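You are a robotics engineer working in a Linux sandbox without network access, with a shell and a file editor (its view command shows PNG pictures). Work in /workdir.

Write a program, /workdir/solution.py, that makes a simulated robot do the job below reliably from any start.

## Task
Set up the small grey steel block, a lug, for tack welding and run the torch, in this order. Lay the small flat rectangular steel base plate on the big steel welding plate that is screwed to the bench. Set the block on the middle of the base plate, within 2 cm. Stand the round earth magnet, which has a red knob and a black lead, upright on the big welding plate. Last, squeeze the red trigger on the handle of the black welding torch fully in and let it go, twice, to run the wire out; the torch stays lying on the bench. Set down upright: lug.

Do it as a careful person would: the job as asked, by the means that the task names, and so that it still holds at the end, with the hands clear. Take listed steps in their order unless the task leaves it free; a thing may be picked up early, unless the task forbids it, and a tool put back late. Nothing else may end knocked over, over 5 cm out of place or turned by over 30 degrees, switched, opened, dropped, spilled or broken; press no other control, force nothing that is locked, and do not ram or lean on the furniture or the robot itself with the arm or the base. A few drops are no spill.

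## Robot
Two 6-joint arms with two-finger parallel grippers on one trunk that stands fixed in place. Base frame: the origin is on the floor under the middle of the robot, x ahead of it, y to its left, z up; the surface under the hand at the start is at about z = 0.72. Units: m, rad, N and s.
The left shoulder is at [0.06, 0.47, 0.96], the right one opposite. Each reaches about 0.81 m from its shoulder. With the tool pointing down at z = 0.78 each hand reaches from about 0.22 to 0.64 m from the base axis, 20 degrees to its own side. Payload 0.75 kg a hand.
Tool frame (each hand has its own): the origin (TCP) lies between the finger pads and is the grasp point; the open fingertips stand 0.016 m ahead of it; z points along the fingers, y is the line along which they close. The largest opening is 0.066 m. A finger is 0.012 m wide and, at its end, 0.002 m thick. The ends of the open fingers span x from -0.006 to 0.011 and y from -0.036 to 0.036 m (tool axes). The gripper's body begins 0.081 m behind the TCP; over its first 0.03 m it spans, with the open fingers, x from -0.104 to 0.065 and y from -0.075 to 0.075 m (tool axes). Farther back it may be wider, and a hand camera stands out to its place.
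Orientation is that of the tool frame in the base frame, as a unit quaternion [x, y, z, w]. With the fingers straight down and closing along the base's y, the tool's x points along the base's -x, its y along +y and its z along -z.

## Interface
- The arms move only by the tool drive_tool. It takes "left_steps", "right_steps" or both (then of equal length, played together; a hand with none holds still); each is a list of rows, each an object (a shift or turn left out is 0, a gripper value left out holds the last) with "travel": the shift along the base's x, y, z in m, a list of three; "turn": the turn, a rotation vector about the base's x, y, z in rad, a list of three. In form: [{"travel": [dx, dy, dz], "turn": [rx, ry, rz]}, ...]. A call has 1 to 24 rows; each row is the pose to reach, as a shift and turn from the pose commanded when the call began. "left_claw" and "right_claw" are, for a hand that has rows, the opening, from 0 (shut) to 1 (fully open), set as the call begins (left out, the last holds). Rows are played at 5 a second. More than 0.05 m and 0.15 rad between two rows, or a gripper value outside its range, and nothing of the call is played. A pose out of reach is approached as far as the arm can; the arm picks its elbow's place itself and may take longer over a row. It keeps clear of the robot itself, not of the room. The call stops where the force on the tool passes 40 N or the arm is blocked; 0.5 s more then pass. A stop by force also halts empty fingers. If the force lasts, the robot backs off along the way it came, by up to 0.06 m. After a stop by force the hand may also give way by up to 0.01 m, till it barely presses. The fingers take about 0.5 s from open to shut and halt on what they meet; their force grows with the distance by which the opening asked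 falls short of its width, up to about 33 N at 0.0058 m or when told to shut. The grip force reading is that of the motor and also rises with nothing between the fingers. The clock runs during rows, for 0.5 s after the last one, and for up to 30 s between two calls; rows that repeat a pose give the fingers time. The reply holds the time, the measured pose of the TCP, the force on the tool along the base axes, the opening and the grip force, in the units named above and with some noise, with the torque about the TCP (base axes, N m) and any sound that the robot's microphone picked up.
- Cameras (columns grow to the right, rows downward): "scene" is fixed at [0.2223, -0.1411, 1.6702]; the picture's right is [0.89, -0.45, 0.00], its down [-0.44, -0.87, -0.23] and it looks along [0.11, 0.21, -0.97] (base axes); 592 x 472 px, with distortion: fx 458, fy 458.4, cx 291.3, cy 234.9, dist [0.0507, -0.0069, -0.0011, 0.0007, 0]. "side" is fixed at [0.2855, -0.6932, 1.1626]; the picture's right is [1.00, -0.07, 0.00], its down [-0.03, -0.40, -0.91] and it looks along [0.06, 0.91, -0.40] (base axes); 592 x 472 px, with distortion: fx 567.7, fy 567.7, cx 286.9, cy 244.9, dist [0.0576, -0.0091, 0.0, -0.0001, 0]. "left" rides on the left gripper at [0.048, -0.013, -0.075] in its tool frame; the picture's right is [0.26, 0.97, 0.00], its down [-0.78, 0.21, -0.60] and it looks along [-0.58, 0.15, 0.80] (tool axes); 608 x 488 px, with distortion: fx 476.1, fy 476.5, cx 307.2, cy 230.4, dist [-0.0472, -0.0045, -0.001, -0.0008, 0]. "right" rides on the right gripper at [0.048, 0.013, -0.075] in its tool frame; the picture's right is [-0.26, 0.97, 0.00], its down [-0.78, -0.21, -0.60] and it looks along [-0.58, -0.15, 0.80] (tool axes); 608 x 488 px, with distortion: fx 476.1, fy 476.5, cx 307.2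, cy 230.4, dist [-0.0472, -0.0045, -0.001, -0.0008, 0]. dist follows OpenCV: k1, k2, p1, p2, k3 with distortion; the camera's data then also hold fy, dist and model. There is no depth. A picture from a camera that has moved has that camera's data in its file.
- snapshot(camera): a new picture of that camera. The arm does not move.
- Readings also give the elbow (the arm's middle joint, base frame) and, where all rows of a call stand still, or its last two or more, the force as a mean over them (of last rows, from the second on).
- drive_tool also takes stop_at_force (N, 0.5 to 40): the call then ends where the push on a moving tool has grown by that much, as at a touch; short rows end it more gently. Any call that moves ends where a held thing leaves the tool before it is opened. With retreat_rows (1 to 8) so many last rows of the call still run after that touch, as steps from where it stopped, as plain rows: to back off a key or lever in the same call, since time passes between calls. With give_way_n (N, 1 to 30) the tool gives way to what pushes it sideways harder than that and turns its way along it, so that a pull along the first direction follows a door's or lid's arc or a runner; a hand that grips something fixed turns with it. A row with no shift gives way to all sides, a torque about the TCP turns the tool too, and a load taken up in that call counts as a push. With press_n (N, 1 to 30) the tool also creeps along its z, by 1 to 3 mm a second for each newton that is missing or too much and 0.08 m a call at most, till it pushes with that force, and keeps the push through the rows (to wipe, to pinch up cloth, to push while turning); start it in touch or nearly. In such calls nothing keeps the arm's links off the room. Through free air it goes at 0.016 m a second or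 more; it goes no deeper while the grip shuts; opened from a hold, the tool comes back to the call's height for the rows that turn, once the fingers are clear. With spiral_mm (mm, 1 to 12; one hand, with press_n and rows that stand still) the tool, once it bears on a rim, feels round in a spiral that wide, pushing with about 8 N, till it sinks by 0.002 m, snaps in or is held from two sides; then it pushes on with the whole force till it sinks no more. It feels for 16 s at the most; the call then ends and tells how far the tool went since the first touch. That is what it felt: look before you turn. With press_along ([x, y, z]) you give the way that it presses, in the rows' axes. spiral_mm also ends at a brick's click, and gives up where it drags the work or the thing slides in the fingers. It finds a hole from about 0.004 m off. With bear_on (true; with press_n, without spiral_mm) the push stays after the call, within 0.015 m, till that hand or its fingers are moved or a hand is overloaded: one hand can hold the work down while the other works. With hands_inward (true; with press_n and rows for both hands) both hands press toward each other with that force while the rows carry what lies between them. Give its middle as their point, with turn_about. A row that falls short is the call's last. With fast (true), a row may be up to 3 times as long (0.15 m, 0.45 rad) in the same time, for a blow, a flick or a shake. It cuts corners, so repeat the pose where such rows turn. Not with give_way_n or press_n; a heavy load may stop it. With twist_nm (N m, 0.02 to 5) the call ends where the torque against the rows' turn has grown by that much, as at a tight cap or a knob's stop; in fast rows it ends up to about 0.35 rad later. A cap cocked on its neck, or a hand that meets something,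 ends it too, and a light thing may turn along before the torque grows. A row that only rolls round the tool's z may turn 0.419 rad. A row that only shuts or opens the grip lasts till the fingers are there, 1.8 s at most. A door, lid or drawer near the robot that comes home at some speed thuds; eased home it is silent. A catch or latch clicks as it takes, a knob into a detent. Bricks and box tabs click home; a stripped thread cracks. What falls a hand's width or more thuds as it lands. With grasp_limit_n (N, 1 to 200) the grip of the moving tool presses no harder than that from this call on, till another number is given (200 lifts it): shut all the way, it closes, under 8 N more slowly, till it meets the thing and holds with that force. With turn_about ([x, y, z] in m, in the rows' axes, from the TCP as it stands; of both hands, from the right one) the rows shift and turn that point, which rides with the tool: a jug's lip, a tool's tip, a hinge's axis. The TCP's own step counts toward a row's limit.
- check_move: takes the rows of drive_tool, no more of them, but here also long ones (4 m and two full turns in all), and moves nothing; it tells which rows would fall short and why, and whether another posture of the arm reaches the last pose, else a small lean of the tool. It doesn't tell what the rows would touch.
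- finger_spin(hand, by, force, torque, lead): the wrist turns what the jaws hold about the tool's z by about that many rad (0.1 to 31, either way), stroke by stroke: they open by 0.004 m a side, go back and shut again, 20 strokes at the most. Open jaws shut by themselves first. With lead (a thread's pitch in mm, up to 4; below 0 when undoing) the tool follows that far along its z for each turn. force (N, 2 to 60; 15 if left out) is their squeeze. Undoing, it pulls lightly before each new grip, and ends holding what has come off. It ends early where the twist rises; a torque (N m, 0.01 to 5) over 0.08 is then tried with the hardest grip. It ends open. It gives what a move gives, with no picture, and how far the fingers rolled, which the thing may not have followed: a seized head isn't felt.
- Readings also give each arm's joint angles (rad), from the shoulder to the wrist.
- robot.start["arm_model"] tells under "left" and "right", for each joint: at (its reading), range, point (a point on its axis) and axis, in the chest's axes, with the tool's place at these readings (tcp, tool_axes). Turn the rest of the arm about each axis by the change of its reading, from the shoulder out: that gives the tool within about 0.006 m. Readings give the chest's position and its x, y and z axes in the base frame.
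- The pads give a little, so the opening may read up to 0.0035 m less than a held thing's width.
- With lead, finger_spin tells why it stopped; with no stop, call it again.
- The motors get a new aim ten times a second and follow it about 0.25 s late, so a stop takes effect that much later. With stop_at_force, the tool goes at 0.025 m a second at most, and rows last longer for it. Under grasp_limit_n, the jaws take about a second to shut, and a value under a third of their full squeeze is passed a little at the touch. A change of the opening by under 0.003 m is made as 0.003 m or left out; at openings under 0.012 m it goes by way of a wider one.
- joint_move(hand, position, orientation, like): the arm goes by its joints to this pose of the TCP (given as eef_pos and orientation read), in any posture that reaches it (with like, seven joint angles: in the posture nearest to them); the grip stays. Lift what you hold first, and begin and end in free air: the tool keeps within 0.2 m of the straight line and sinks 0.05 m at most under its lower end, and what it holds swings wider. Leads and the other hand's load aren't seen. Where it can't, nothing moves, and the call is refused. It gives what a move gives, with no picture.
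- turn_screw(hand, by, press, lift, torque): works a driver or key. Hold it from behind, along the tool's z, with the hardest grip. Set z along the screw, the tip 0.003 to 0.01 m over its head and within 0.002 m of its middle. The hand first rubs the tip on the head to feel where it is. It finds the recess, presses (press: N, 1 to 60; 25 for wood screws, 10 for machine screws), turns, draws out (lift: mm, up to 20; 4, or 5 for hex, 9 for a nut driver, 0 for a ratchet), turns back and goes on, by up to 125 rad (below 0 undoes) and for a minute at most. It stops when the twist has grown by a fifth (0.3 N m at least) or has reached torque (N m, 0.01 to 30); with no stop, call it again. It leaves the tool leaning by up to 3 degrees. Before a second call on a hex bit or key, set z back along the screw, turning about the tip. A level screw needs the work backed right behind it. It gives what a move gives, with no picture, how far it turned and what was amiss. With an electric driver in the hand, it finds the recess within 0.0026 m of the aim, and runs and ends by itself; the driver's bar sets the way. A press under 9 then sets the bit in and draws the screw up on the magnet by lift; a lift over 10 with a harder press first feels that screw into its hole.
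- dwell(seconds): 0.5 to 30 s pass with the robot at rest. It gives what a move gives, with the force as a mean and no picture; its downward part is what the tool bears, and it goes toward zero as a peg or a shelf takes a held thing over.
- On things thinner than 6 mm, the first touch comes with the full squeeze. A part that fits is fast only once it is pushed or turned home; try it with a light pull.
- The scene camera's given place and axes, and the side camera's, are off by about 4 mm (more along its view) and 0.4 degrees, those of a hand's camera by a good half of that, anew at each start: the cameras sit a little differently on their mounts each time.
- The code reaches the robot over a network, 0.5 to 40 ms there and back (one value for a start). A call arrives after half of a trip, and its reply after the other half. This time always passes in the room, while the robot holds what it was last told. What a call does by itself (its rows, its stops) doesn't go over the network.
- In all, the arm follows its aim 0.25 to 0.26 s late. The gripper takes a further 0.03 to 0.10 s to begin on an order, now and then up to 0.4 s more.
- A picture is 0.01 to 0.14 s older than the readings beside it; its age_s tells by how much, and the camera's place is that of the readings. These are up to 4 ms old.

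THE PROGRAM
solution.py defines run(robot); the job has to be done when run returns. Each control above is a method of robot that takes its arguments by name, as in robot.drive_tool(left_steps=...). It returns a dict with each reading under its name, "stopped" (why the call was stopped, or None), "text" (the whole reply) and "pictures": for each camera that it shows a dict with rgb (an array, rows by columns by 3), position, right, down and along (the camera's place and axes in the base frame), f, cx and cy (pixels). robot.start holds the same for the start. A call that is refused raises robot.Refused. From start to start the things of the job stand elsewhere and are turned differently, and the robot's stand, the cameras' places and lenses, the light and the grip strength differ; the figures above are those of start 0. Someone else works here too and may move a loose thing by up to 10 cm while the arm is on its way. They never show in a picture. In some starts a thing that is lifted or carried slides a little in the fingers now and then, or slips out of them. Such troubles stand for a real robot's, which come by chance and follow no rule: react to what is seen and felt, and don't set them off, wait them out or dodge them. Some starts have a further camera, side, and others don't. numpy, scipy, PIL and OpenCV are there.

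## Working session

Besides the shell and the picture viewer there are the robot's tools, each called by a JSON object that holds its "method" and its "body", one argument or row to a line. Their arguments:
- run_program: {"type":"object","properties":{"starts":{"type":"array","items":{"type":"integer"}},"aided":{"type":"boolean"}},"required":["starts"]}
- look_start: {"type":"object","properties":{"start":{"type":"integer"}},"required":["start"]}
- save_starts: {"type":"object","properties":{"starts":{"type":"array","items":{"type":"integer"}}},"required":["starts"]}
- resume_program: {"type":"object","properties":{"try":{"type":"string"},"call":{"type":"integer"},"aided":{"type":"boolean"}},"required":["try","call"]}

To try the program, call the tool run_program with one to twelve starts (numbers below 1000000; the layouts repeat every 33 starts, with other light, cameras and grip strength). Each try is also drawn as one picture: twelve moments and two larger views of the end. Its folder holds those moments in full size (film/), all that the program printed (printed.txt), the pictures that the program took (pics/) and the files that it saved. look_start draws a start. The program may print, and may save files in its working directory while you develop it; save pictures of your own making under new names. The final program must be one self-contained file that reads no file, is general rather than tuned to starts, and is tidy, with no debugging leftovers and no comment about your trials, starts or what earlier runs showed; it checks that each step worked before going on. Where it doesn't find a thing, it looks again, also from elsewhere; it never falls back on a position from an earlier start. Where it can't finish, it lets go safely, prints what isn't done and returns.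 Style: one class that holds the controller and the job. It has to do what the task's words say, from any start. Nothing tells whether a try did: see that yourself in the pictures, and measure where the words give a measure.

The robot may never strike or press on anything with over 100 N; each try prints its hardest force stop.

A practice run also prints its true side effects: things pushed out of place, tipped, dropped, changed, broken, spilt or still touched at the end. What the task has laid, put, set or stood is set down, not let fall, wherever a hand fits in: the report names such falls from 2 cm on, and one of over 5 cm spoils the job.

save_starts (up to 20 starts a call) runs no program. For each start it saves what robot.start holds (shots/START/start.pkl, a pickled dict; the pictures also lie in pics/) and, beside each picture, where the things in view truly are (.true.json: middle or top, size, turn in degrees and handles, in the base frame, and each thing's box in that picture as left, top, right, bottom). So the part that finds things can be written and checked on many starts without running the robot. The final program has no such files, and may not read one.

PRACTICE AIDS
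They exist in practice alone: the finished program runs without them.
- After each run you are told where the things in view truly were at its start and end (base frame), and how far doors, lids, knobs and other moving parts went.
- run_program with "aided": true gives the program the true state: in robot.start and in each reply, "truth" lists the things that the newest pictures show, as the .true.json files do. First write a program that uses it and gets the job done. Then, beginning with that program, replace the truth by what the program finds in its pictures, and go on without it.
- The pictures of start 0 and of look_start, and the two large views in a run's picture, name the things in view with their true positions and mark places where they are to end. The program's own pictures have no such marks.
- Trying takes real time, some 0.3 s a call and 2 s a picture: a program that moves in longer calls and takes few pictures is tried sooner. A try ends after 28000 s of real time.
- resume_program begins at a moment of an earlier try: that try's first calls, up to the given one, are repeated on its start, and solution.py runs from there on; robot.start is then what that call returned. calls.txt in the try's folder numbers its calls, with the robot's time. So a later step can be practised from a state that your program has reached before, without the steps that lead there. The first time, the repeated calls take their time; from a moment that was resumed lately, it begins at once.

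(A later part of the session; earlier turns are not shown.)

```bash
cd /workdir/dev; cat p3.py; cat dbg0.py
```

```text
# ---------------------------------------------------------------- the job

FRICTION = np.array([0.002, 0.016, 0.0065, 0.001, 0.002, 0.002])   # lag of each joint, rad
NAMES = {BASE_PLATE: "base plate", LUG: "lug", MAGNET: "earth magnet", TORCH_HANDLE: "torch"}
GRIP_WIDTHS = {BASE_PLATE: (0.0555, 0.0615), MAGNET: (0.027, 0.034)}


class Setback(Exception):
    """A move or a grasp went wrong; the job lets go, looks again and tries anew."""


class Job:
    """Drives the arms, watches the bench and works through the steps."""

    def __init__(self, robot):
        self.robot, self.reading = robot, robot.start
        self.arms = {}
        for hand in HANDS:
            place, axes = self.read_pose(hand)
            view = make_view(robot.start["pictures"][hand])
            mount = (axes.T @ (view.pos - place), axes.T @ view.rot)
            self.arms[hand] = SimpleNamespace(
                joints=joint_angles(hand, place, axes), side=np.zeros(6), friction=FRICTION,
                tilt=np.eye(3), rise=0.0,
                given_mount=mount, mount=mount, mount_share=0.6, parked=False, holding=False)
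        self.plate = None
        self.things = {}
        self.squeezes = 0

    # ---- moving

    def read_pose(self, hand):
        return (np.array(self.reading[f"{hand}_eef_pos"]),
                Rotation.from_quat(self.reading[f"{hand}_orientation"]).as_matrix())

    def true_pose(self, hand):
        """The reading, less the errors of height and tilt that the hand's camera has shown."""
        place, axes = self.read_pose(hand)
        return place + self.arms[hand].rise * UP, self.arms[hand].tilt @ axes

    def pose(self, hand):
        return pose_of(*self.true_pose(hand))

    def aim(self, hand):
        """The pose that the hand strives for: its own in free air, a deeper one in touch."""
        arm = self.arms[hand]
        place, axes = tool_pose(hand, arm.joints)
        return pose_of(place + arm.rise * UP, arm.tilt @ axes)

    def width(self, hand):
        return self.reading[f"{hand}_width"]

    def play(self, hand, rows, **options):
        """One call of drive_tool; the last row is repeated so that the arm comes to rest."""
        steps = [{"travel": list(map(float, travel)), "turn": list(map(float, turn))}
                 for travel, turn in rows + rows[-1:]]
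        self.reading = self.robot.drive_tool(**{f"{hand}_steps": steps}, **options)
        if self.reading["stopped"]:
            self.arms[hand].joints = joint_angles(hand, *self.read_pose(hand))
            self.arms[hand].side = np.zeros(6)
            raise Setback(f"the {hand} hand {self.reading['stopped']}")

    def drive(self, hand, stops, touching=False, stride=0.03):
        """Go through these stops, leading each joint by its friction.

        In free air the next move starts from the reading, so that errors do not add up;
        in touch it starts from the aim, so that the push stays.
        """
        arm = self.arms[hand]
        arm.parked = False
        path = path_through(hand, [self.aim(hand), *stops], stride)
        first, first_side = arm.joints, arm.side
        orders = [first + first_side * arm.friction]
        for q in joint_angles(hand, path[:, :3] - arm.rise * UP, arm.tilt.T @ tool_axes(path)):
            arm.joints, arm.side = q, np.clip(arm.side + (q - arm.joints) / 0.002, -1, 1)
            order = q + arm.side * arm.friction
            travel, turn = np.linalg.norm(step_between(hand, orders[-1], order), axis=1)
            count = 1 + int(max(travel / 0.045, turn / 0.14))
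            orders += list(np.linspace(orders[-1], order, count + 1)[1:])
        for begin in range(0, len(orders) - 1, 23):
            self.play(hand, [step_between(hand, orders[begin], order)
                             for order in orders[begin + 1:begin + 24]])
        if not touching:
            arm.joints = joint_angles(hand, *self.read_pose(hand))
            if not arm.holding and np.abs(q - first).max() < 0.2:
                lag = 0.15 * (q - arm.joints) * (arm.side - first_side)
                arm.friction = np.clip(arm.friction + lag, 0.4 * FRICTION, 1.6 * FRICTION)

    def move(self, hand, goal, within=np.inf, stride=0.02):
        """Go straight to a pose in free air, and correct until it is met within a distance."""
        places = []
        for _ in range(3):
            self.drive(hand, [goal], stride=stride)
            places.append(self.pose(hand)[:3])
            if np.linalg.norm(places[-1] - goal[:3]) < within:
                return
        if np.linalg.norm(places[-1] - goal[:3]) > max(0.006, np.linalg.norm(places[-1] - places[0])):
            raise Setback(f"something is in the way of the {hand} hand")

    def travel(self, hand, goal):
        """Take the empty hand to a pose, over whatever is in the way."""
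        self.drive(hand, best_route(hand, self.aim(hand), goal, self.obstacles()))

    def set_fingers(self, hand, opening):
        """Open (1) or shut (0) the fingers, and give them time; returns their width."""
        self.play(hand, [(np.zeros(3), np.zeros(3))] * 3, **{f"{hand}_claw": opening})
        return self.width(hand)

    def touch_down(self, hand, goal):
        """Lower the hand to a pose, and on until something bears it."""
        self.drive(hand, [raised(goal, 0.004)], touching=True, stride=0.008)
        for _ in range(9):
            before = self.pose(hand)[2]
            self.drive(hand, [raised(self.aim(hand), -0.005)], touching=True)
            if before - self.pose(hand)[2] < 0.002 and before - self.aim(hand)[2] > 0.005:
                return
        raise Setback("nothing was there to bear the hand")

    def let_go(self, hand):
        """Ease off the push, open the fingers and draw them back."""
        arm = self.arms[hand]
        if arm.holding:
            self.drive(hand, [raised(self.aim(hand), 0.002)], touching=True)
        self.set_fingers(hand, 1.0)
        arm.holding = False
        self.move(hand, backed(self.pose(hand), 0.06), stride=0.015)

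    def recover(self):
        """Set down whatever a hand still holds, and take the hands off the work."""
        for hand, arm in self.arms.items():
            if not arm.parked:
                arm.holding = arm.holding and self.width(hand) > 0.01
                if arm.holding:
                    self.touch_down(hand, raised(self.pose(hand), -0.02))
                self.let_go(hand)

    def park(self):
        """Fold the arms over the platform, where they hide nothing of the bench."""
        for hand, arm in self.arms.items():
            if not arm.parked:
                arm.tilt, arm.rise = np.eye(3), 0.0
                self.travel(hand, PARKED[hand])
                arm.parked = True

    def obstacles(self, without=()):
        boxes = [(thing_at((0, 0), 0, 0, None), PLATFORM)]
        if self.plate is not None:
            boxes += [(self.plate, box) for box in FIXTURES]
        for kind, thing in self.things.items():
            if kind not in without:
                boxes += [(thing, box) for box in TORCH] if kind == TORCH_HANDLE else [extent(thing)]
        return boxes

    # ---- looking

    def look(self, camera):
        """A new view; a hand's camera is placed by where it sees its own fingertips."""
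        view = make_view(self.robot.snapshot(camera=camera)["pictures"][camera])
        if camera not in HANDS:
            return view
        arm, shut = self.arms[camera], (OPENING - self.width(camera)) / 2
        if shut < 0.0005:
            view.pos, view.rot = arm.given_mount
            fingers = [("dark", FINGER_OUTLINE * [1, side, 1]) for side in (-1, 1)]
            change, share = fit_camera(view, fingers, view.pos, np.repeat([0.003, 0.004], 3),
                                       (32, 16, 8, 4, 2.5), closed=False)
            if share > arm.mount_share:
                fitted = moved_view(view, view.pos, change)
                arm.mount, arm.mount_share = (fitted.pos, fitted.rot), share
        view.pos, view.rot = arm.mount
        for side in (-1, 1):
            hide(view, (np.vstack([FINGER_OUTLINE, FINGER_ROOT]) - [0, shut, 0]) * [1, side, 1], 5)
        place, axes = self.true_pose(camera)
        view.pos, view.rot = place + axes @ view.pos, axes @ view.rot
        return view

    def sight(self, hand, thing, radius):
        """Find a thing again with the hand's camera, and learn how far off the hand's reading is."""
        arm, view = self.arms[hand], self.look(hand)
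        seen = closer_look(view, thing, self.true_pose(hand)[0], radius)
        if seen is None:
            raise Setback("the thing is not where it was")
        thing, turn, rise = seen
        arm.tilt, arm.rise = turn @ arm.tilt, arm.rise + rise
        return thing

    # ---- handling

    def approach(self, hand, thing, turn, lean, shift=np.zeros(3)):
        """Bring the open fingers just over a thing, by sight; returns it and the pose on it."""
        def grasp():
            return grasp_pose(thing.size, to_base(thing, shift), thing.yaw + turn, lean)

        self.travel(hand, backed(grasp(), 0.085, 0.025))
        thing = self.sight(hand, thing, 0.04)
        clear = {BASE_PLATE: 0.016, MAGNET: 0.035}.get(thing.size, 0.03)
        self.move(hand, backed(grasp(), clear + 0.012))
        for _ in range(4):
            thing = self.sight(hand, thing, 0.0)
            self.move(hand, backed(grasp(), clear), 0.003, stride=0.008)
            miss = (self.pose(hand) - grasp())[:3] @ tool_axes(grasp())
            if abs(miss[1]) < (0.0008 if thing.size == BASE_PLATE else 0.002):
                break
        return thing, grasp()

    def pick(self, hand, thing, turn, lean):
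        """Take hold of a thing; returns it as the hand's camera saw it."""
        thing, grasp = self.approach(hand, thing, turn, lean)
        if thing.size == BASE_PLATE:
            self.drive(hand, [raised(grasp, -0.003)], touching=True, stride=0.006)
        else:
            self.move(hand, grasp, 0.003, stride=0.008)
        across = thing.size[1] if abs(np.cos(turn)) > 0.7 else thing.size[0]
        least, most = GRIP_WIDTHS.get(thing.size, (across - 0.0045, across + 0.002))
        if not least < self.set_fingers(hand, 0.0) < most:
            raise Setback(f"the fingers shut to {self.width(hand)} m")
        self.arms[hand].holding = True
        return thing

    def transfer(self, kind, plan):
        """Take a thing, carry it low and set it down as planned."""
        hand, goal = plan.hand, plan.goal
        thing = self.pick(hand, self.things[kind], plan.turn, plan.lean)
        held, start = self.width(hand), self.pose(hand)
        place = grasp_pose(thing.size, goal.foot, goal.yaw + plan.turn, plan.lean)
        underside = to_base(thing, top_face(thing.size) * [1, 1, 0])
        load = np.c_[(underside - start[:3]) @ tool_axes(start), np.zeros(4)]
        obstacles = self.obstacles((kind, BASE_PLATE) if kind == LUG else (kind,))
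        up, across, _ = best_route(hand, start, place, obstacles, load)
        self.move(hand, up, 0.008, stride=0.01)
        self.drive(hand, [across], stride=0.02)
        if kind == LUG:
            self.move(hand, backed(place, 0.045, 0.015))
            self.look(hand)
        self.move(hand, raised(place, 0.022), 0.005)
        if self.width(hand) < held - 0.005:
            raise Setback("it has slipped from the fingers")
        self.touch_down(hand, place)
        self.let_go(hand)
        self.things[kind] = goal
        self.move(hand, backed(place, 0.085, 0.025))
        self.look(hand)

    def drag(self, stages, onward):
        """Slide the base plate, with the fingertips on its top, to where it can be taken."""
        thing, obstacles = self.things[BASE_PLATE], self.obstacles((BASE_PLATE,))
        distance = np.linalg.norm(stages - thing.foot, axis=1)
        turn = round(thing.yaw / YAWS[1]) % len(YAWS)
        shift = stages[(np.minimum(onward[:, turn], 20) + 30 * distance).argmin()] - thing.foot
        ends = thing.foot + BASE_PLATE[2] * UP + [0 * shift, shift]
        costs = np.array([grasp_costs(hand, BASE_PLATE, ends, YAWS, obstacles).sum(0)
                          for hand in HANDS])
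        if np.isinf(costs.min()):
            raise Setback("no hand can get at the base plate")
        hand, yaw, lean = np.unravel_index(costs.argmin(), costs.shape)
        hand, yaw, lean = HANDS[hand], YAWS[yaw], LEANS[lean]
        self.travel(hand, backed(grasp_pose(BASE_PLATE, ends[0], yaw, lean), 0.075, 0.02))
        thing = self.sight(hand, thing, 0.04)
        press = grasp_pose(BASE_PLATE, thing.foot + BASE_PLATE[2] * UP, yaw, lean)
        self.move(hand, backed(press, 0.025))
        self.sight(hand, thing, 0.0)
        self.set_fingers(hand, 0.35)
        self.touch_down(hand, press)
        pushed = raised(self.aim(hand), -0.006)
        self.drive(hand, [pushed, pushed + np.r_[shift, 0, 0]], touching=True, stride=0.008)
        self.move(hand, raised(self.pose(hand), 0.03))
        self.let_go(hand)

    # ---- the steps

    def goals(self, kind):
        """The feet at which a thing may be set down, and how unwelcome each is."""
        if kind == LUG:
            return to_base(self.things[BASE_PLATE], [[0, 0, BASE_PLATE[2]]]), np.zeros(1)
        if kind == BASE_PLATE:
            spots = corners(np.linspace(-0.11, 0.04, 6), np.linspace(-0.07, 0.05, 5), (0.012,))
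            return to_base(self.plate, spots), 4 * np.abs(spots[:, 0] + 0.08) + 3 * spots[:, 1]
        spots = corners(np.linspace(0.03, 0.12, 4), np.linspace(-0.1, 0.08, 7), (0.012,))
        feet = to_base(self.plate, spots)
        free = np.linalg.norm(feet - self.things[BASE_PLATE].foot, axis=1) > 0.11
        return feet[free], 4 * (0.12 - spots[free, 0])

    def in_place(self, kind):
        foot = self.things[kind].foot
        if kind == LUG:
            return np.linalg.norm((foot - self.things[BASE_PLATE].foot)[:2]) < 0.014
        return bool(np.all(np.abs(to_local(self.plate, foot)[:2] + [0.01, 0.01]) < [0.15, 0.11]))

    def bring(self, kind):
        """Move a thing to its place, or to a stage on the bench from which it can get there."""
        thing = self.things[kind]
        obstacles = self.obstacles((kind, BASE_PLATE) if kind == LUG else (kind,))
        feet, prices = self.goals(kind)
        prices = np.tile(prices[:, None], len(YAWS))
        plan = best_transfer(thing, feet, prices, obstacles)
        if plan.cost > 3:
            stages = corners(np.arange(0.28, 0.62, 0.03), np.arange(-0.2, 0.25, 0.03), (BENCH_Z,))
            room = distance_to(self.obstacles((kind,)) + [extent(self.plate)], stages)
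            stages = stages[room > thing.size[0] / 2 + 0.02]
            detour = 1.5 + 2 * np.linalg.norm(stages - thing.foot, axis=1)[:, None]
            onward = onward_costs(thing.size, stages, feet, prices, obstacles) + detour
            plan = min(plan, best_transfer(thing, stages, onward, obstacles), key=lambda p: p.cost)
        if np.isfinite(plan.cost):
            self.transfer(kind, plan)
        else:
            self.drag(stages, onward)

    def run_wire(self):
        """Squeeze the trigger against the handle until that has been done twice."""
        torch, obstacles = self.things[TORCH_HANDLE], self.obstacles((TORCH_HANDLE,))
        shifts = corners((0, -0.015, 0.015), (0, -0.007), (0,))
        costs = np.array([grasp_costs(hand, TORCH_HANDLE, to_base(torch, shifts),
                                      torch.yaw + YAWS[::18], obstacles) for hand in HANDS])
        costs += 30 * np.abs(shifts).sum(1)[:, None, None]
        hand, shift, turn, lean = np.unravel_index(costs.argmin(), costs.shape)
        hand = HANDS[hand]
        grasp = self.approach(hand, torch, turn * np.pi, LEANS[lean], shifts[shift])[1]
        self.move(hand, grasp, 0.002, stride=0.008)
        while self.squeezes < 2:
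            if not 0.031 < self.set_fingers(hand, 0.0) < 0.0395:
                raise Setback(f"the trigger did not go in; the fingers shut to {self.width(hand)} m")
            self.squeezes += 1
            self.set_fingers(hand, 1.0)
        self.move(hand, backed(grasp, 0.06), stride=0.015)

    def work(self):
        for _ in range(10):
            try:
                self.park()
                self.survey()
                undone = [kind for kind in (BASE_PLATE, LUG, MAGNET) if not self.in_place(kind)]
                if undone:
                    self.bring(undone[0])
                elif self.squeezes < 2:
                    self.run_wire()
                else:
                    print("The job is done.")
                    return
            except Setback as setback:
                print(f"Trying again: {setback}.")
                self.recover()


def run(robot):
    Job(robot).work()


import pickle, time, traceback, builtins
TR=open('trace.txt','w')
def print(*a,**k):
    builtins.print(*a,file=TR,flush=True)
    if not str(a[0]).startswith(('  ','SURVEY','PLAN')): builtins.print(*[str(x)[-300:] for x in a])
np.set_printoptions(suppress=True, precision=1, linewidth=200)
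LOG=[]; JL=[]
TN={BASE_PLATE:'steel base plate',LUG:'steel lug',MAGNET:'earth magnet',TORCH_HANDLE:'torch trigger'}
def fmt(t): return f'({t.foot[0]*1000:.1f},{t.foot[1]*1000:.1f},{t.foot[2]*1000:.0f}) {np.degrees(t.yaw):.1f}'
def fp(p): return f'({p[0]*1000:.1f},{p[1]*1000:.1f},{p[2]*1000:.1f}) {np.degrees(p[3]):.1f} {np.degrees(p[4]):.1f}'
def pack(view): return SimpleNamespace(**{**vars(view),'rgb':view.rgb.astype(np.uint8),'usable':view.usable.copy()})
class Spy:
    def __init__(s,robot): s.r=robot; s.start=robot.start; s.Refused=robot.Refused; s.T={}; s.n=0; s.up(robot.start)
    def up(s,r):
        t=r.get('truth')
        if t:
            for x in (t['things'] if isinstance(t,dict) else t): s.T[x['name']]=x
        return r
    def __getattr__(s,k):
        def f(**kw):
            s.n+=1
            return s.up(getattr(s.r,k)(**kw))
        return f
_fit=fit_thing
def fit_thing(view,thing,pivot,spread,reaches,*a,**k):
    r=_fit(view,thing,pivot,spread,reaches,*a,**k); LAST['fit']=r
    return r
LAST={}
class Dbg(Job):
    def truth(self,kind):
        t=self.robot.T[TN[kind]]; c=np.array(t['centre'])
        if kind==TORCH_HANDLE:
            y=np.arctan2(t['axis'][1],t['axis'][0])-np.pi/2
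            return thing_at(c+about(2,y)@[0,.016,0],BENCH_Z,y,kind)
        return thing_at(c,t['foot_top_z'][0],np.radians(t['yaw']),kind)
    def drive(self,hand,stops,**k):
        a=self.arms[hand]; q0,s0,f0=a.joints,a.side,a.friction
        try: super().drive(hand,stops,**k)
        finally:
            g=stops[-1]; JL.append(dict(hand=hand,q0=q0,s0=s0,f0=f0,s1=a.side,qg=joint_angles(hand,g[:3]-a.rise*UP,a.tilt.T@tool_axes(g)),qr=joint_angles(hand,*self.read_pose(hand)),hold=a.holding,touch=k.get('touching',False),n=self.robot.n))
            e=self.pose(hand)-stops[-1]
            print(f"  #{self.robot.n} t{self.reading['clock']} {hand[0]} to {fp(stops[-1])} err {e[:3]*1000} {np.degrees(wrap(e[3:]))} F{np.round(self.reading[hand+'_contact_force'])} w{self.width(hand)*1000:.1f}",'touch' if k.get('touching') else a.friction[1:3]*1000)
    def set_fingers(self,hand,o,*a,**k):
        w=super().set_fingers(hand,o,*a,**k); print(f"  #{self.robot.n} fingers {o} w {w*1000:.1f} grip {self.reading[hand+'_grip_force']} at {fp(self.pose(hand))}",self.reading['stopped']); return w
    def look(self,camera):
        v=super().look(camera)
        LOG.append(dict(n=self.robot.n,cam=camera,view=pack(v),T=dict(self.robot.T),things=dict(self.things),plate=self.plate,pose=self.true_pose(camera) if camera in HANDS else None))
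        return v
    def sight(self,hand,thing,radius):
        LAST['fit']=None
        try: return super().sight(hand,thing,radius)
        finally:
            LOG[-1].update(thing=thing,radius=radius); r=LAST['fit']; a=self.arms[hand]
            print(f"  #{self.robot.n} sight {fmt(thing)} ->",r and f"{fmt(r[0])} share {r[3]:.2f}",f"tilt {np.degrees(Rotation.from_matrix(a.tilt).as_rotvec())} rise {a.rise*1000:.1f} mount {a.mount_share:.2f}")
    def transfer(self,kind,plan):
        print(f"PLAN {TN[kind]} {plan.hand} cost {plan.cost:.1f} turn {np.degrees(plan.turn):.0f} lean {np.degrees(plan.lean):.0f} goal {fmt(plan.goal)}")
        super().transfer(kind,plan)
    def survey(self):
        self.look('scene')
        T=self.robot.T; y=np.radians(T['welding plate']['yaw'])
        self.plate=thing_at(np.array(T['welding plate']['top'])+about(2,y)@[.01,.01,0],BENCH_Z,y,WELDING_PLATE)
        for k in TN:
            self.things[k]=self.truth(k); print('SURVEY',TN[k],fmt(self.things[k]),'tilt',T[TN[k]].get('tilt'))
    def drag(self,*a):
        print('DRAG'); super().drag(*a)
def run(robot):
    t0=time.time()
    try: Dbg(Spy(robot)).work()
    except Exception: print(traceback.format_exc())
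    pickle.dump(LOG,open('log.pkl','wb')); pickle.dump(JL,open('joints.pkl','wb'));  print('real',round(time.time()-t0))
```

```bash
cd /workdir; ls runs; cat dev/ov.py; cat dev/common.py; ls runs/007_start2 runs/007_start2/film; cat runs/007_start2/trace.txt | cut -c1-190 | grep -v "^  #.* to " | head -120
```

```text
003_start0
004_start0
005_start1
006_start2
006_start28
006_start30
006_start7
007_start12
007_start16
007_start2
007_start22
007_start30
007_start8
"""python ov.py RUN [n ...] : hand views of a run with the start guess (yellow) and the fit (green)"""
import sys,pickle,glob
exec(open('/workdir/dev/p1.py').read()+open('/workdir/dev/p1b.py').read()+open('/workdir/dev/p2.py').read())
def load(run):
    L=pickle.load(open(sorted(glob.glob(f'/workdir/runs/{run}*/log.pkl'),key=len)[0],'rb'))
    for e in L: e['view'].rgb=e['view'].rgb.astype(np.float32)
    return L
def bright(v,g=.7): return np.ascontiguousarray(np.clip(255*(v.rgb/255)**g,0,255).astype(np.uint8))
def draw(im,v,t,col):
    for c,p in coloured_parts(t.size):
        px=project(v,outline(v,to_base(t,p))[0])
        for x,y in px[::2]:
            if abs(x)<3000 and abs(y)<3000: cv2.circle(im,(int(x*8),int(y*8)),7,col,-1,cv2.LINE_AA,3)
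def sheet(ims,cols=3,sc=.75,out='/workdir/view/a.png'):
    h=max(i.shape[0] for i in ims); w=max(i.shape[1] for i in ims); M=np.zeros((-(-len(ims)//cols)*h,cols*w,3),np.uint8)
    for k,i in enumerate(ims): M[k//cols*h:k//cols*h+i.shape[0],k%cols*w:k%cols*w+i.shape[1]]=i
    cv2.imwrite(out,cv2.resize(M,None,fx=sc,fy=sc,interpolation=cv2.INTER_AREA)[...,::-1])
if __name__=='__main__':
    L=load(sys.argv[1]); ns=[int(a) for a in sys.argv[2:]]; ims=[]
    for e in L:
        if (e['n'] in ns) or (not ns and 'thing' in e):
            v=e['view']; im=bright(v); im[v.usable==0]=im[v.usable==0]*[1,1,.5]; txt=f"#{e['n']}"
            if 'thing' in e:
                draw(im,v,e['thing'],(255,255,0)); r=closer_look(v,e['thing'],e['pose'][0],e['radius'])
                if r:
                    v2=moved_view(v,e['pose'][0],np.r_[0,0,r[2],Rotation.from_matrix(r[1]).as_rotvec()]); draw(im,v2,r[0],(0,255,0))
                else: txt+=' none'
            cv2.putText(im,txt,(5,25),0,.8,(0,255,255),2); ims.append(im)
    sheet(ims[:12],3 if len(ims)<10 else 4,.75 if len(ims)<10 else .6)
import numpy as np, cv2, pickle, json, glob, os
from scipy.spatial.transform import Rotation as Rot
class Cam:
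    def __init__(s,p):
        s.rgb=p['rgb']; s.p=np.array(p['position'],float)
        s.R=Rot.from_matrix(np.array([p['right'],p['down'],p['along']],float).T).as_matrix()
        s.K=np.array([[p['f'],0,p['cx']],[0,p.get('fy',p['f']),p['cy']],[0,0,1.]]); s.dist=np.array(p.get('dist',[0]*5),float)
    def proj(s,X):
        X=np.asarray(X,float); c=(X-s.p)@s.R
        z=np.maximum(c[...,2],1e-3); x=c[...,0]/z; y=c[...,1]/z
        k1,k2,p1,p2,k3=s.dist; r2=np.minimum(x*x+y*y,2); g=1+r2*(k1+r2*(k2+r2*k3))
        return np.stack([s.K[0,0]*(x*g+2*p1*x*y+p2*(r2+2*x*x))+s.K[0,2], s.K[1,1]*(y*g+p1*(r2+2*y*y)+2*p2*x*y)+s.K[1,2]],-1)
    def rays(s,uv):
        n=cv2.undistortPoints(np.asarray(uv,float).reshape(-1,1,2),s.K,s.dist).reshape(-1,2)
        return np.c_[n,np.ones(len(n))]@s.R.T
    def on(s,uv,z):
        d=s.rays(uv); return s.p+d*((z-s.p[2])/d[:,2])[:,None]
def loadpic(f):
    p=json.load(open(f.replace('.png','.json'))); p['rgb']=cv2.imread(f)[...,::-1].copy(); return p
def start(i):
    s=pickle.load(open(f'/workdir/shots/{i}/start.pkl','rb')); T={}
    for f in glob.glob(f'/workdir/shots/{i}/pics/*.true.json'):
        for t in json.load(open(f))['things']: T[t['name']]=t
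    return s,T
STARTS=sorted(int(os.path.basename(p)) for p in glob.glob('/workdir/shots/*'))
def save(f,rgb): cv2.imwrite(f,np.ascontiguousarray(rgb[...,::-1]))
runs/007_start2:
calls.txt
film
film.png
joints.pkl
log.pkl
pics
printed.txt
solution.py
trace.txt

runs/007_start2/film:
00_0s.png
01_15s.png
02_36s.png
03_54s.png
04_68s.png
05_87s.png
06_99s.png
07_119s.png
08_141s.png
09_166s.png
10_192s.png
11_210s.png
SURVEY steel base plate (274.0,11.0,720) 63.0 tilt 0
SURVEY steel lug (475.0,136.0,720) -140.0 tilt 0
SURVEY earth magnet (639.0,-97.0,720) -10.0 tilt 0
SURVEY torch trigger (560.0,-206.0,720) -90.0 tilt None
PLAN steel base plate left cost 0.5 turn 0 lean 0 goal (590.0,340.0,732) 70.0
  #6 sight (274.0,11.0,720) 63.0 -> (268.3,8.8,720) 66.8 share 0.96 tilt [ 1.2 -0.6  0. ] rise 2.1 mount 0.71
  #8 sight (268.3,8.8,720) 66.8 -> (272.3,11.4,720) 67.4 share 0.99 tilt [ 2.3 -1.2 -0. ] rise 1.4 mount 1.00
  #10 sight (272.3,11.4,720) 67.4 -> (273.2,11.7,720) 67.5 share 0.99 tilt [ 2.2 -1.4  0. ] rise 1.1 mount 1.00
  #12 sight (273.2,11.7,720) 67.5 -> (272.8,11.1,720) 67.6 share 0.98 tilt [ 2.3 -1.3  0. ] rise 1.1 mount 1.00
  #15 fingers 0.0 w 59.8 grip 26.4 at (275.2,14.4,737.5) 67.3 -0.1 None
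  #25 fingers 1.0 w 66.0 grip 0.0 at (592.2,342.5,751.6) 69.9 0.3 None
SURVEY steel base plate (588.0,338.0,732) 66.0 tilt 0
SURVEY steel lug (475.0,136.0,720) -140.0 tilt 0
SURVEY earth magnet (639.0,-97.0,720) -10.0 tilt 0
SURVEY torch trigger (560.0,-206.0,720) -90.0 tilt None
PLAN steel lug left cost 0.3 turn 0 lean -10 goal (588.0,338.0,740) 220.0
  #34 sight (475.0,136.0,720) -140.0 -> (475.1,131.8,720) -136.2 share 1.00 tilt [ 0.5 -1.4  0. ] rise 4.3 mount 1.00
  #36 sight (475.1,131.8,720) -136.2 -> (474.0,134.6,720) -136.4 share 1.00 tilt [ 0.4 -2.9  0. ] rise 4.0 mount 1.00
  #39 fingers 0.0 w 19.6 grip 25.8 at (470.2,132.1,744.4) -136.7 -9.8 None
  #51 fingers 1.0 w 65.5 grip 0.1 at (585.9,333.8,765.9) -139.8 -10.3 None
SURVEY steel base plate (588.0,338.0,732) 66.0 tilt 0
SURVEY steel lug (590.0,337.0,740) -143.0 tilt 0
SURVEY earth magnet (639.0,-97.0,720) -10.0 tilt 0
SURVEY torch trigger (560.0,-206.0,720) -90.0 tilt None
PLAN earth magnet right cost 6.0 turn 20 lean 50 goal (370.0,-20.0,720) -10.0
  #60 sight (639.0,-97.0,720) -10.0 -> (651.9,-107.8,720) -10.0 share 0.67 tilt [ 0.9 -0.3  0. ] rise -4.9 mount 0.62
  #62 sight (651.9,-107.8,720) -10.0 -> (650.3,-107.2,720) -10.0 share 0.79 tilt [ 1.4 -1.6  0. ] rise -0.0 mount 0.62
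  #65 fingers 0.0 w 30.4 grip 26.0 at (647.4,-105.5,762.4) 10.2 50.0 None
  #74 fingers 1.0 w 66.0 grip 0.0 at (370.8,-19.1,770.1) 10.2 50.8 None
SURVEY steel base plate (588.0,338.0,732) 66.0 tilt 0
SURVEY steel lug (590.0,337.0,740) -143.0 tilt 0
SURVEY earth magnet (395.0,-14.0,720) 4.0 tilt 0
SURVEY torch trigger (499.6,-206.3,720) -76.7 tilt None
PLAN earth magnet left cost 0.9 turn 100 lean -20 goal (560.0,140.0,732) 20.0
  #82 sight (395.0,-14.0,720) 4.0 -> (390.4,-16.9,720) 4.0 share 0.99 tilt [ 0.3  0.1 -0. ] rise -2.9 mount 1.00
  #84 sight (390.4,-16.9,720) 4.0 -> (391.7,-15.1,720) 4.0 share 0.97 tilt [0.4 0.  0. ] rise -3.3 mount 1.00
  #87 fingers 0.0 w 31.3 grip 26.2 at (389.6,-9.6,759.3) 104.2 -19.9 None
  #95 fingers 1.0 w 66.0 grip 0.0 at (559.3,149.3,779.1) 120.7 -20.4 None
SURVEY steel base plate (588.0,338.0,732) 66.0 tilt 0
SURVEY steel lug (590.0,337.0,740) -143.0 tilt 0
SURVEY earth magnet (557.0,112.0,732) -48.0 tilt 0
SURVEY torch trigger (498.6,-206.5,720) -77.3 tilt None
  #104 sight (498.6,-206.5,720) -77.3 -> (496.5,-209.8,720) -76.3 share 0.75 tilt [-0.  -0.2 -0. ] rise -1.0 mount 0.96
  #106 sight (496.5,-209.8,720) -76.3 -> (497.5,-209.6,720) -76.2 share 0.77 tilt [-0.1 -0.5  0. ] rise 0.1 mount 0.96
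  #109 fingers 0.0 w 36.8 grip 25.8 at (498.5,-214.6,747.6) -76.3 0.1 None
  #110 fingers 1.0 w 66.0 grip 0.0 at (498.4,-214.7,747.3) -76.3 0.1 None
  #111 fingers 0.0 w 36.8 grip 25.9 at (498.6,-214.6,747.3) -76.3 0.0 None
  #112 fingers 1.0 w 66.0 grip 0.0 at (498.5,-214.6,747.2) -76.3 0.0 None
SURVEY steel base plate (588.0,338.0,732) 66.0 tilt 0
SURVEY steel lug (590.0,337.0,740) -143.0 tilt 0
SURVEY earth magnet (557.0,112.0,732) -48.0 tilt 0
SURVEY torch trigger (494.7,-205.8,720) -78.5 tilt None
The job is done.
real 292
```

```bash
cd /workdir; cat dev/t5.py; cat dev/t7.py; cat dev/t11.py; cat dev/t12.py; cat dev/summ2.py; python3 dev/summ2.py
```

```text
from common import start,STARTS,save
from p1 import *
import time
np.set_printoptions(suppress=True,precision=3,linewidth=200)
def truth(T,n): t=T[n]; return np.array(t.get('centre',t.get('top'))),np.radians(t.get('yaw',0))
for i in STARTS:
    s,T=start(i); v=make_view(s['pictures']['scene']); t0=time.time()
    c=find_rectangles(v,WELDING_PLATE,BENCH_Z,np.array([.55,0,0]),.6,.006,np.radians(np.arange(0,180,3)))
    w=c[0][1]; second=[a for a,b in c if np.linalg.norm(b.foot-w.foot)>.08][:1]
    w2,_,dz,sh=fit_thing(v,w,w.foot,[.02,.02,.005,.003,.003,.1],(6,4,2.5,2))
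    p,y=truth(T,'welding plate'); p=p+about(2,y+np.pi/2)@[.01,-.01,0]
    out=f'{i:4d} W {c[0][0]:.3f} {np.array(second)} {(w2.foot-p)[:2]*1000//1} {np.degrees(wrap(w2.yaw-y,np.pi)):.1f} sh {sh:.2f} t {time.time()-t0:.1f}'
    hide(v,to_base(w2,corners((-.2,.2),(-.15,.15),(0,.012))),1); hide(v,corners((-.2,.18),np.linspace(-.6,.6,7),(.79,.84)),2)
    for n,size in [('steel base plate',BASE_PLATE),('steel lug',LUG)]:
        t0=time.time(); c=find_rectangles(v,size,BENCH_Z,np.array([.4,0,0]),.5,.002,np.radians(np.arange(0,180,12)))
        p,y=truth(T,n); good=[x for x in c if np.linalg.norm((x[1].foot-p)[:2])<.015]; bad=[x for x in c if np.linalg.norm((x[1].foot-p)[:2])>.03]
        out+=f' | {good[0][0] if good else 0:.3f} bad {bad[0][0]:.3f} {to_local(w2,bad[0][1].foot)[:2].round(2)}'
        if good:
            w,_,dz,sh=fit_thing(v,good[0][1],good[0][1].foot,[.01,.01,.001,.001,.001,.2],(3,2,2))
            out+=f' {(w.foot-p)[:2]*1000//1} {np.degrees(wrap(w.yaw-y,np.pi)):.0f} sh {sh:.2f}'
    print(out,f'{time.time()-t0:.1f}')
from common import start,STARTS
exec(open('p1.py').read()+open('p2.py').read())
import time,kin
np.set_printoptions(suppress=True,precision=2,linewidth=200)
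p=np.array([.4,.1,.8,.3,.4]); q=joint_angles('left',p[:3],tool_axes(p)); print(q,kin.ik('left',p[:3],tool_axes(p)),tool_pose('left',q)[0],abs(tool_pose('left',q)[1]-tool_axes(p)).max())
def th(T,n,size): t=T[n]; return thing_at(t['centre'],BENCH_Z,np.radians(t['yaw']),size)
def grid(xs,ys,z,st=.03): return corners(np.arange(xs[0],xs[1]+1e-6,st),np.arange(ys[0],ys[1]+1e-6,st),(z,))
for i in range(33):
    s,T=start(i); t0=time.time()
    y=np.radians(T['welding plate']['yaw']); W=thing_at(np.array(T['welding plate']['top'])+about(2,y)@[.01,.01,0],BENCH_Z,y,WELDING_PLATE)
    torch=thing_at(to_base(W,[.437,-.10,0]),BENCH_Z,y,TORCH_HANDLE)
    things={'B':th(T,'steel base plate',BASE_PLATE),'L':th(T,'steel lug',LUG),'M':th(T,'earth magnet',MAGNET)}
    fixed=[(thing_at((0,0),0,0,None),PLATFORM)]+[(W,b) for b in FIXTURES]
    out=f'{i:2d}'
    for n in 'BLM':
        obs=fixed+[(torch,b) for b in TORCH]+[extent(t) for k,t in things.items() if k!=n]
        if n=='B':
            loc=grid((-.11,.04),(-.07,.05),.012); feet=to_base(W,loc); pr=4*np.abs(loc[:,0]+.08)+3*np.abs(loc[:,1]+.07)
        elif n=='L': feet=things['B'].foot[None]+[0,0,.008]; pr=np.zeros(1); obs=obs[:-2]+obs[-1:]
        else:
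            loc=grid((.03,.12),(-.1,.08),.012); feet=to_base(W,loc); pr=np.where(np.linalg.norm(feet-things['B'].foot,axis=1)>.11,4*(.12-loc[:,0]),np.inf)
        pr=np.tile(pr[:,None],len(YAWS)); t=things[n]
        for leg in range(3):
            b=best_transfer(t,feet,pr,obs); relay=False
            if b.cost>3:
                st=grid((.28,.62),(-.2,.25),BENCH_Z); r=np.hypot(*t.size[:2])/2
                st=st[distance_to(obs+[extent(W)],st)>r+.01]
                c=best_transfer(t,st,onward_costs(t.size,st,feet,pr,obs)+1.5+2*np.linalg.norm(st-t.foot,axis=1)[:,None],obs)
                if c.cost<b.cost: out+=f' (d {b.cost:.1f})'; b=c; relay=True
            if np.isinf(b.cost):
                out+=f' | {n} DRAG'; t=thing_at(t.foot+[.06,0,0],BENCH_Z,t.yaw,t.size); continue
            p0=grasp_pose(t.size,t.foot,t.yaw+b.turn,b.lean); p1=grasp_pose(t.size,b.goal.foot,b.goal.yaw+b.turn,b.lean)
            pts=to_base(t,corners((-t.size[0]/2,0,t.size[0]/2),(-t.size[1]/2,t.size[1]/2),(0.004,))); load=np.c_[(pts-p0[:3])@tool_axes(p0),np.full(6,.004)]
            rc,stops=best_route(b.hand,p0,p1,obs,load)
            ac,_=best_route(b.hand,PARKED[b.hand],backed(p0,.1,.02),obs)
            out+=f' | {n} {b.hand[0]} c{b.cost:.1f} ln{np.degrees(b.lean):.0f} r{rc:.1f} a{ac:.1f} h{(stops[1][2]-p0[2])*100:.0f},{(stops[2][2]-p1[2])*100:.0f}'+(f' @{b.goal.foot[:2]}' if relay else '')
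            t=things[n]=b.goal
            if not relay: break
    obs=fixed+[extent(t) for t in things.values()]
    c=np.array([grasp_costs(h,TORCH_HANDLE,torch.foot,torch.yaw+YAWS[::18],obs)[0] for h in HANDS]); k=np.unravel_index(c.argmin(),c.shape)
    print(out,f'| T {k[0]}{k[1]} {np.degrees(LEANS[k[2]]):.0f} c{c.min():.1f} t{time.time()-t0:.1f}')
from ov import *
ims=[]
def flat(v,W,z=.02,st=.001):
    g=np.stack([*np.meshgrid(np.arange(-.2,.05,st),np.arange(.07,-.15,-st)),np.full((220,250),z)],-1)
    return sample(v.rgb,project(v,to_base(W,g)))
for run in ['005','006_start2/','006_start7','006_start28']:
    L=[e for e in load(run.rstrip('/')) if e['cam']=='scene'] if run!='006_start2/' else [e for e in pickle.load(open('/workdir/runs/006_start2/log.pkl','rb')) if e['cam']=='scene']
    for e in L: e['view'].rgb=e['view'].rgb.astype(np.float32)
    W=L[-1]['plate']; k=[i for i,e in enumerate(L) if e['T']['steel base plate']['centre'][2]>.73][0]
    a,b,c=[flat(L[i]['view'],W) for i in (0,k,k+1)]
    def d(p,q):
        r=np.log(cv2.GaussianBlur(q,(0,0),1.5).mean(2)+5)-np.log(cv2.GaussianBlur(p,(0,0),1.5).mean(2)+5); print(run,np.median(r)); r-=np.median(r)
        return np.repeat(np.clip(128+300*r,0,255)[...,None],3,2)
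    ims+=[np.clip(x,0,255).astype(np.uint8) for x in (a*2,b*2,c*2,d(a,b),d(b,c))]
sheet(ims,5,1.05)
from ov import *
ims=[]
for run,ns in [('005',[60,62,84,86]),('006_start2',[58,71]),('006_start7',[50,52,75,77]),('006_start28',None)]:
    L=[e for e in load(run) if 'thing' in e and e['thing'].size in (MAGNET,TORCH_HANDLE) and (ns is None or e['n'] in ns)][-4 if ns else -2:]
    for e in L:
        v=e['view']; r=closer_look(v,e['thing'],e['pose'][0],e['radius']); im=bright(v); t=e['thing']
        if r:
            v=moved_view(v,e['pose'][0],np.r_[0,0,r[2],Rotation.from_matrix(r[1]).as_rotvec()]); t=r[0]; print(run,e['n'],(t.foot-e['thing'].foot)*1000//1,round(r[2]*1000,1),np.degrees(Rotation.from_matrix(r[1]).as_rotvec()).round(1))
        c=project(v,to_base(t,[0.01,0,.03])); k=1.6
        A=np.array([[k,0,170-k*c[0]],[0,k,170-k*c[1]]]); im=cv2.warpAffine(im,A,(340,340),flags=cv2.INTER_CUBIC)
        for _,p in coloured_parts(t.size):
            for x,y in ((project(v,outline(v,to_base(t,p))[0])-c)*k+170)[::2]: cv2.circle(im,(int(x*8),int(y*8)),6,(0,255,0),-1,cv2.LINE_AA,3)
        ims.append(im)
sheet(ims,4,1)
import pickle,json,sys,glob,os,numpy as np
for i in sorted(int(os.path.basename(p)) for p in glob.glob('shots/*')):
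    s=pickle.load(open(f'shots/{i}/start.pkl','rb'))
    T={}
    for f in glob.glob(f'shots/{i}/pics/*.true.json'):
        for t in json.load(open(f))['things']: T[t['name']]=t
    def g(n):
        t=T.get(n)
        if not t: return '-'
        c=t.get('centre',t.get('top'))
        return f"({c[0]:.2f},{c[1]:5.2f}) {t.get('yaw',0):4.0f}"
    def d(n):
        t=T.get(n); c=np.array(t.get('centre',t.get('top')))[:2]
        return f"{np.linalg.norm(c-[.06,.47]):.2f}/{np.linalg.norm(c-[.06,-.47]):.2f}"
    print(f'{i:4d}',len(s['pictures']),'W',g('welding plate'),d('welding plate'),'B',g('steel base plate'),d('steel base plate'),'L',g('steel lug'),d('steel lug'),'M',g('earth magnet'),d('earth magnet'),'T',g('torch trigger'),d('torch trigger'), T['steel lug']['size'],T['steel lug']['centre'][2])
   0 4 W (0.55, 0.24)  -90 0.54/0.86 B (0.29, 0.04)   98 0.49/0.56 L (0.31, 0.27)  147 0.32/0.78 M (0.58,-0.09)   29 0.77/0.64 T (0.44,-0.21)    0 0.78/0.47 [0.04, 0.02, 0.03] 0.735
   1 4 W (0.55, 0.24)  -90 0.54/0.86 B (0.32, 0.06)  -20 0.49/0.59 L (0.28, 0.28)    7 0.30/0.78 M (0.55,-0.01) -150 0.68/0.67 T (0.44,-0.21)    0 0.78/0.47 [0.04, 0.02, 0.03] 0.735
   2 4 W (0.65, 0.24)  -90 0.63/0.92 B (0.27, 0.01)   63 0.51/0.53 L (0.47, 0.14) -140 0.53/0.73 M (0.64,-0.10)  -10 0.81/0.69 T (0.54,-0.21)    0 0.83/0.55 [0.04, 0.02, 0.03] 0.735
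   3 4 W (0.55, 0.29)  -90 0.52/0.90 B (0.25,-0.03)  -63 0.54/0.48 L (0.39, 0.28)  132 0.38/0.82 M (0.57, 0.05)  -34 0.66/0.72 T (0.44,-0.16)    0 0.73/0.50 [0.04, 0.02, 0.03] 0.735
   4 4 W (0.60, 0.19)  -90 0.61/0.85 B (0.34,-0.06)   73 0.60/0.50 L (0.23, 0.23)  -94 0.29/0.72 M (0.59,-0.06)   64 0.75/0.67 T (0.49,-0.26)    0 0.85/0.48 [0.04, 0.02, 0.03] 0.735
   5 4 W (0.55, 0.29)  -90 0.52/0.90 B (0.31, 0.06)   89 0.48/0.58 L (0.28, 0.39)  -39 0.24/0.89 M (0.54, 0.04)   -4 0.65/0.70 T (0.44,-0.16)    0 0.74/0.50 [0.04, 0.02, 0.03] 0.735
   6 4 W (0.55, 0.24)  -90 0.54/0.86 B (0.30, 0.03)  116 0.50/0.56 L (0.29, 0.27)  158 0.31/0.77 M (0.58,-0.01)  -68 0.71/0.69 T (0.44,-0.21)    0 0.78/0.47 [0.04, 0.02, 0.03] 0.735
   7 4 W (0.55, 0.19)  -90 0.56/0.82 B (0.26, 0.03) -131 0.49/0.54 L (0.31, 0.25)   87 0.33/0.76 M (0.57,-0.14)  -33 0.79/0.61 T (0.44,-0.26)    0 0.82/0.44 [0.04, 0.02, 0.03] 0.735
   8 4 W (0.55, 0.19)  -90 0.56/0.82 B (0.26,-0.13)  137 0.63/0.39 L (0.29, 0.23)   99 0.33/0.74 M (0.57,-0.15) -119 0.80/0.61 T (0.44,-0.26)    0 0.82/0.44 [0.04, 0.02, 0.03] 0.735
   9 4 W (0.60, 0.19)  -90 0.61/0.85 B (0.27, 0.01)   13 0.50/0.53 L (0.34, 0.10)  -52 0.46/0.64 M (0.58,-0.10)  114 0.77/0.64 T (0.49,-0.26)    0 0.85/0.48 [0.04, 0.02, 0.03] 0.735
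  10 4 W (0.55, 0.24)  -90 0.54/0.86 B (0.30,-0.05)  -40 0.57/0.49 L (0.34, 0.27)  -39 0.35/0.79 M (0.56,-0.02)  -47 0.70/0.68 T (0.44,-0.21)    0 0.78/0.47 [0.04, 0.02, 0.03] 0.735
  11 4 W (0.60, 0.19)  -90 0.61/0.85 B (0.23,-0.08) -101 0.57/0.43 L (0.36, 0.13) -167 0.45/0.67 M (0.58,-0.05)  135 0.74/0.67 T (0.49,-0.26)    0 0.85/0.48 [0.04, 0.02, 0.03] 0.735
  12 4 W (0.70,-0.36) -135 1.05/0.65 B (0.42,-0.31)    9 0.86/0.39 L (0.42,-0.10)  157 0.67/0.51 M (0.48,-0.55)   61 1.11/0.43 T (0.31,-0.60)    0 1.10/0.28 [0.04, 0.02, 0.03] 0.735
  13 4 W (0.55, 0.24)  -90 0.54/0.86 B (0.28,-0.13)  -15 0.64/0.41 L (0.34, 0.26) -109 0.35/0.79 M (0.55, 0.01)    6 0.68/0.68 T (0.44,-0.21)    0 0.78/0.47 [0.04, 0.02, 0.03] 0.735
  14 4 W (0.60, 0.29)  -90 0.57/0.93 B (0.27,-0.06)   62 0.57/0.46 L (0.35, 0.18) -171 0.41/0.71 M (0.60,-0.05)  -21 0.75/0.68 T (0.49,-0.16)    0 0.76/0.54 [0.04, 0.02, 0.03] 0.735
  15 4 W (0.55, 0.29)  -90 0.52/0.90 B (0.26, 0.17)   80 0.36/0.67 L (0.35, 0.36)  -87 0.31/0.88 M (0.56,-0.04)   30 0.71/0.66 T (0.44,-0.16)    0 0.73/0.50 [0.04, 0.02, 0.03] 0.735
  16 4 W (0.65, 0.24)  -90 0.63/0.92 B (0.29, 0.05)  -86 0.47/0.57 L (0.43, 0.25)  153 0.43/0.80 M (0.62,-0.14)  -90 0.83/0.65 T (0.54,-0.21)    0 0.83/0.55 [0.04, 0.02, 0.03] 0.735
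  17 4 W (0.55, 0.24)  -90 0.54/0.86 B (0.24,-0.12)   61 0.61/0.40 L (0.32, 0.25) -107 0.34/0.77 M (0.53,-0.11)  -97 0.74/0.59 T (0.44,-0.21)    0 0.78/0.47 [0.04, 0.02, 0.03] 0.735
  18 4 W (0.60, 0.19)  -90 0.61/0.85 B (0.26,-0.10) -140 0.61/0.42 L (0.40, 0.04)   85 0.55/0.61 M (0.59,-0.10)   92 0.78/0.65 T (0.49,-0.26)    0 0.85/0.48 [0.04, 0.02, 0.03] 0.735
  19 4 W (0.55, 0.19)  -90 0.56/0.82 B (0.24,-0.03)   30 0.53/0.48 L (0.27, 0.08) -100 0.44/0.59 M (0.54,-0.07) -149 0.72/0.62 T (0.44,-0.26)    0 0.82/0.44 [0.04, 0.02, 0.03] 0.735
  20 4 W (0.65, 0.24)  -90 0.63/0.92 B (0.28, 0.04)   33 0.49/0.55 L (0.27, 0.30)  -46 0.27/0.80 M (0.64,-0.10)  175 0.82/0.69 T (0.54,-0.21)    0 0.83/0.55 [0.04, 0.02, 0.03] 0.735
  21 4 W (0.55, 0.29)  -90 0.52/0.90 B (0.24, 0.15)   18 0.37/0.65 L (0.34, 0.28)   69 0.33/0.80 M (0.55, 0.05)  -10 0.65/0.71 T (0.44,-0.16)    0 0.73/0.50 [0.04, 0.02, 0.03] 0.735
  22 4 W (0.55, 0.19)  -90 0.56/0.82 B (0.24, 0.05)  -77 0.45/0.55 L (0.27, 0.17)   88 0.37/0.67 M (0.58,-0.14)  -49 0.80/0.62 T (0.44,-0.26)    0 0.82/0.44 [0.04, 0.02, 0.03] 0.735
  23 4 W (0.60, 0.19)  -90 0.61/0.85 B (0.27,-0.08)   12 0.59/0.44 L (0.23, 0.26)  -37 0.27/0.75 M (0.60,-0.13) -117 0.81/0.64 T (0.49,-0.26)    0 0.85/0.48 [0.04, 0.02, 0.03] 0.735
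  24 4 W (0.55, 0.24)  -90 0.54/0.86 B (0.35, 0.09)   48 0.48/0.63 L (0.37, 0.26) -128 0.38/0.79 M (0.57,-0.02) -170 0.71/0.68 T (0.44,-0.21)    0 0.78/0.47 [0.04, 0.02, 0.03] 0.735
  25 4 W (0.60, 0.19)  -90 0.61/0.85 B (0.40,-0.01)  -22 0.58/0.57 L (0.25, 0.07)  -49 0.45/0.57 M (0.60,-0.06)   21 0.76/0.68 T (0.49,-0.26)    0 0.85/0.48 [0.04, 0.02, 0.03] 0.735
  26 4 W (0.60, 0.19)  -90 0.61/0.85 B (0.26,-0.10)  103 0.60/0.42 L (0.29, 0.25)  138 0.32/0.75 M (0.60,-0.09)  142 0.78/0.66 T (0.49,-0.26)    0 0.85/0.48 [0.04, 0.02, 0.03] 0.735
  27 4 W (0.60, 0.19)  -90 0.61/0.85 B (0.23, 0.04)    7 0.46/0.54 L (0.24, 0.26)   19 0.27/0.75 M (0.60,-0.10)  -86 0.79/0.65 T (0.49,-0.26)    0 0.85/0.48 [0.04, 0.02, 0.03] 0.735
  28 4 W (0.63,-0.22) -135 0.89/0.62 B (0.29,-0.09) -112 0.60/0.45 L (0.54,-0.00)  -25 0.67/0.67 M (0.43,-0.44) -178 0.99/0.37 T (0.24,-0.46)    0 0.95/0.18 [0.04, 0.02, 0.03] 0.735
  29 4 W (0.60, 0.29)  -90 0.57/0.93 B (0.25, 0.06)   97 0.45/0.56 L (0.25, 0.19) -171 0.34/0.69 M (0.59, 0.02)  121 0.69/0.72 T (0.49,-0.16)    0 0.76/0.54 [0.04, 0.02, 0.03] 0.735
  30 4 W (0.60, 0.19)  -90 0.61/0.85 B (0.22, 0.07)   96 0.43/0.56 L (0.43, 0.10)   -8 0.53/0.68 M (0.60,-0.08)  170 0.77/0.66 T (0.49,-0.26)    0 0.85/0.48 [0.04, 0.02, 0.03] 0.735
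  31 4 W (0.60, 0.24)  -90 0.59/0.89 B (0.37, 0.07)  116 0.51/0.62 L (0.33, 0.19)   17 0.39/0.71 M (0.58,-0.10)   72 0.77/0.64 T (0.49,-0.21)    0 0.80/0.51 [0.04, 0.02, 0.03] 0.735
  32 4 W (0.60, 0.19)  -90 0.61/0.85 B (0.35, 0.02)   41 0.53/0.57 L (0.43, 0.22)   29 0.44/0.78 M (0.58,-0.08)  -93 0.76/0.65 T (0.49,-0.26)    0 0.85/0.48 [0.04, 0.02, 0.03] 0.735
  33 4 W (0.55, 0.24)  -90 0.54/0.86 B (0.29, 0.04)   98 0.49/0.56 L (0.31, 0.27)  147 0.32/0.78 M (0.58,-0.09)   29 0.77/0.64 T (0.44,-0.21)    0 0.78/0.47 [0.04, 0.02, 0.03] 0.735
  34 4 W (0.55, 0.24)  -90 0.54/0.86 B (0.32, 0.06)  -20 0.49/0.59 L (0.28, 0.28)    7 0.30/0.78 M (0.55,-0.01) -150 0.68/0.67 T (0.44,-0.21)    0 0.78/0.47 [0.04, 0.02, 0.03] 0.735
  45 4 W (0.70,-0.36) -135 1.05/0.65 B (0.42,-0.31)    9 0.86/0.39 L (0.42,-0.10)  157 0.67/0.51 M (0.48,-0.55)   61 1.11/0.43 T (0.31,-0.60)    0 1.10/0.28 [0.04, 0.02, 0.03] 0.735
  66 4 W (0.55, 0.24)  -90 0.54/0.86 B (0.29, 0.04)   98 0.49/0.56 L (0.31, 0.27)  147 0.32/0.78 M (0.58,-0.09)   29 0.77/0.64 T (0.44,-0.21)    0 0.78/0.47 [0.04, 0.02, 0.03] 0.735
  78 4 W (0.70,-0.36) -135 1.05/0.65 B (0.42,-0.31)    9 0.86/0.39 L (0.42,-0.10)  157 0.67/0.51 M (0.48,-0.55)   61 1.11/0.43 T (0.31,-0.60)    0 1.10/0.28 [0.04, 0.02, 0.03] 0.735
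 100 4 W (0.55, 0.24)  -90 0.54/0.86 B (0.32, 0.06)  -20 0.49/0.59 L (0.28, 0.28)    7 0.30/0.78 M (0.55,-0.01) -150 0.68/0.67 T (0.44,-0.21)    0 0.78/0.47 [0.04, 0.02, 0.03] 0.735
1000 4 W (0.55, 0.24)  -90 0.54/0.86 B (0.30,-0.05)  -40 0.57/0.49 L (0.34, 0.27)  -39 0.35/0.79 M (0.56,-0.02)  -47 0.70/0.68 T (0.44,-0.21)    0 0.78/0.47 [0.04, 0.02, 0.03] 0.735
```

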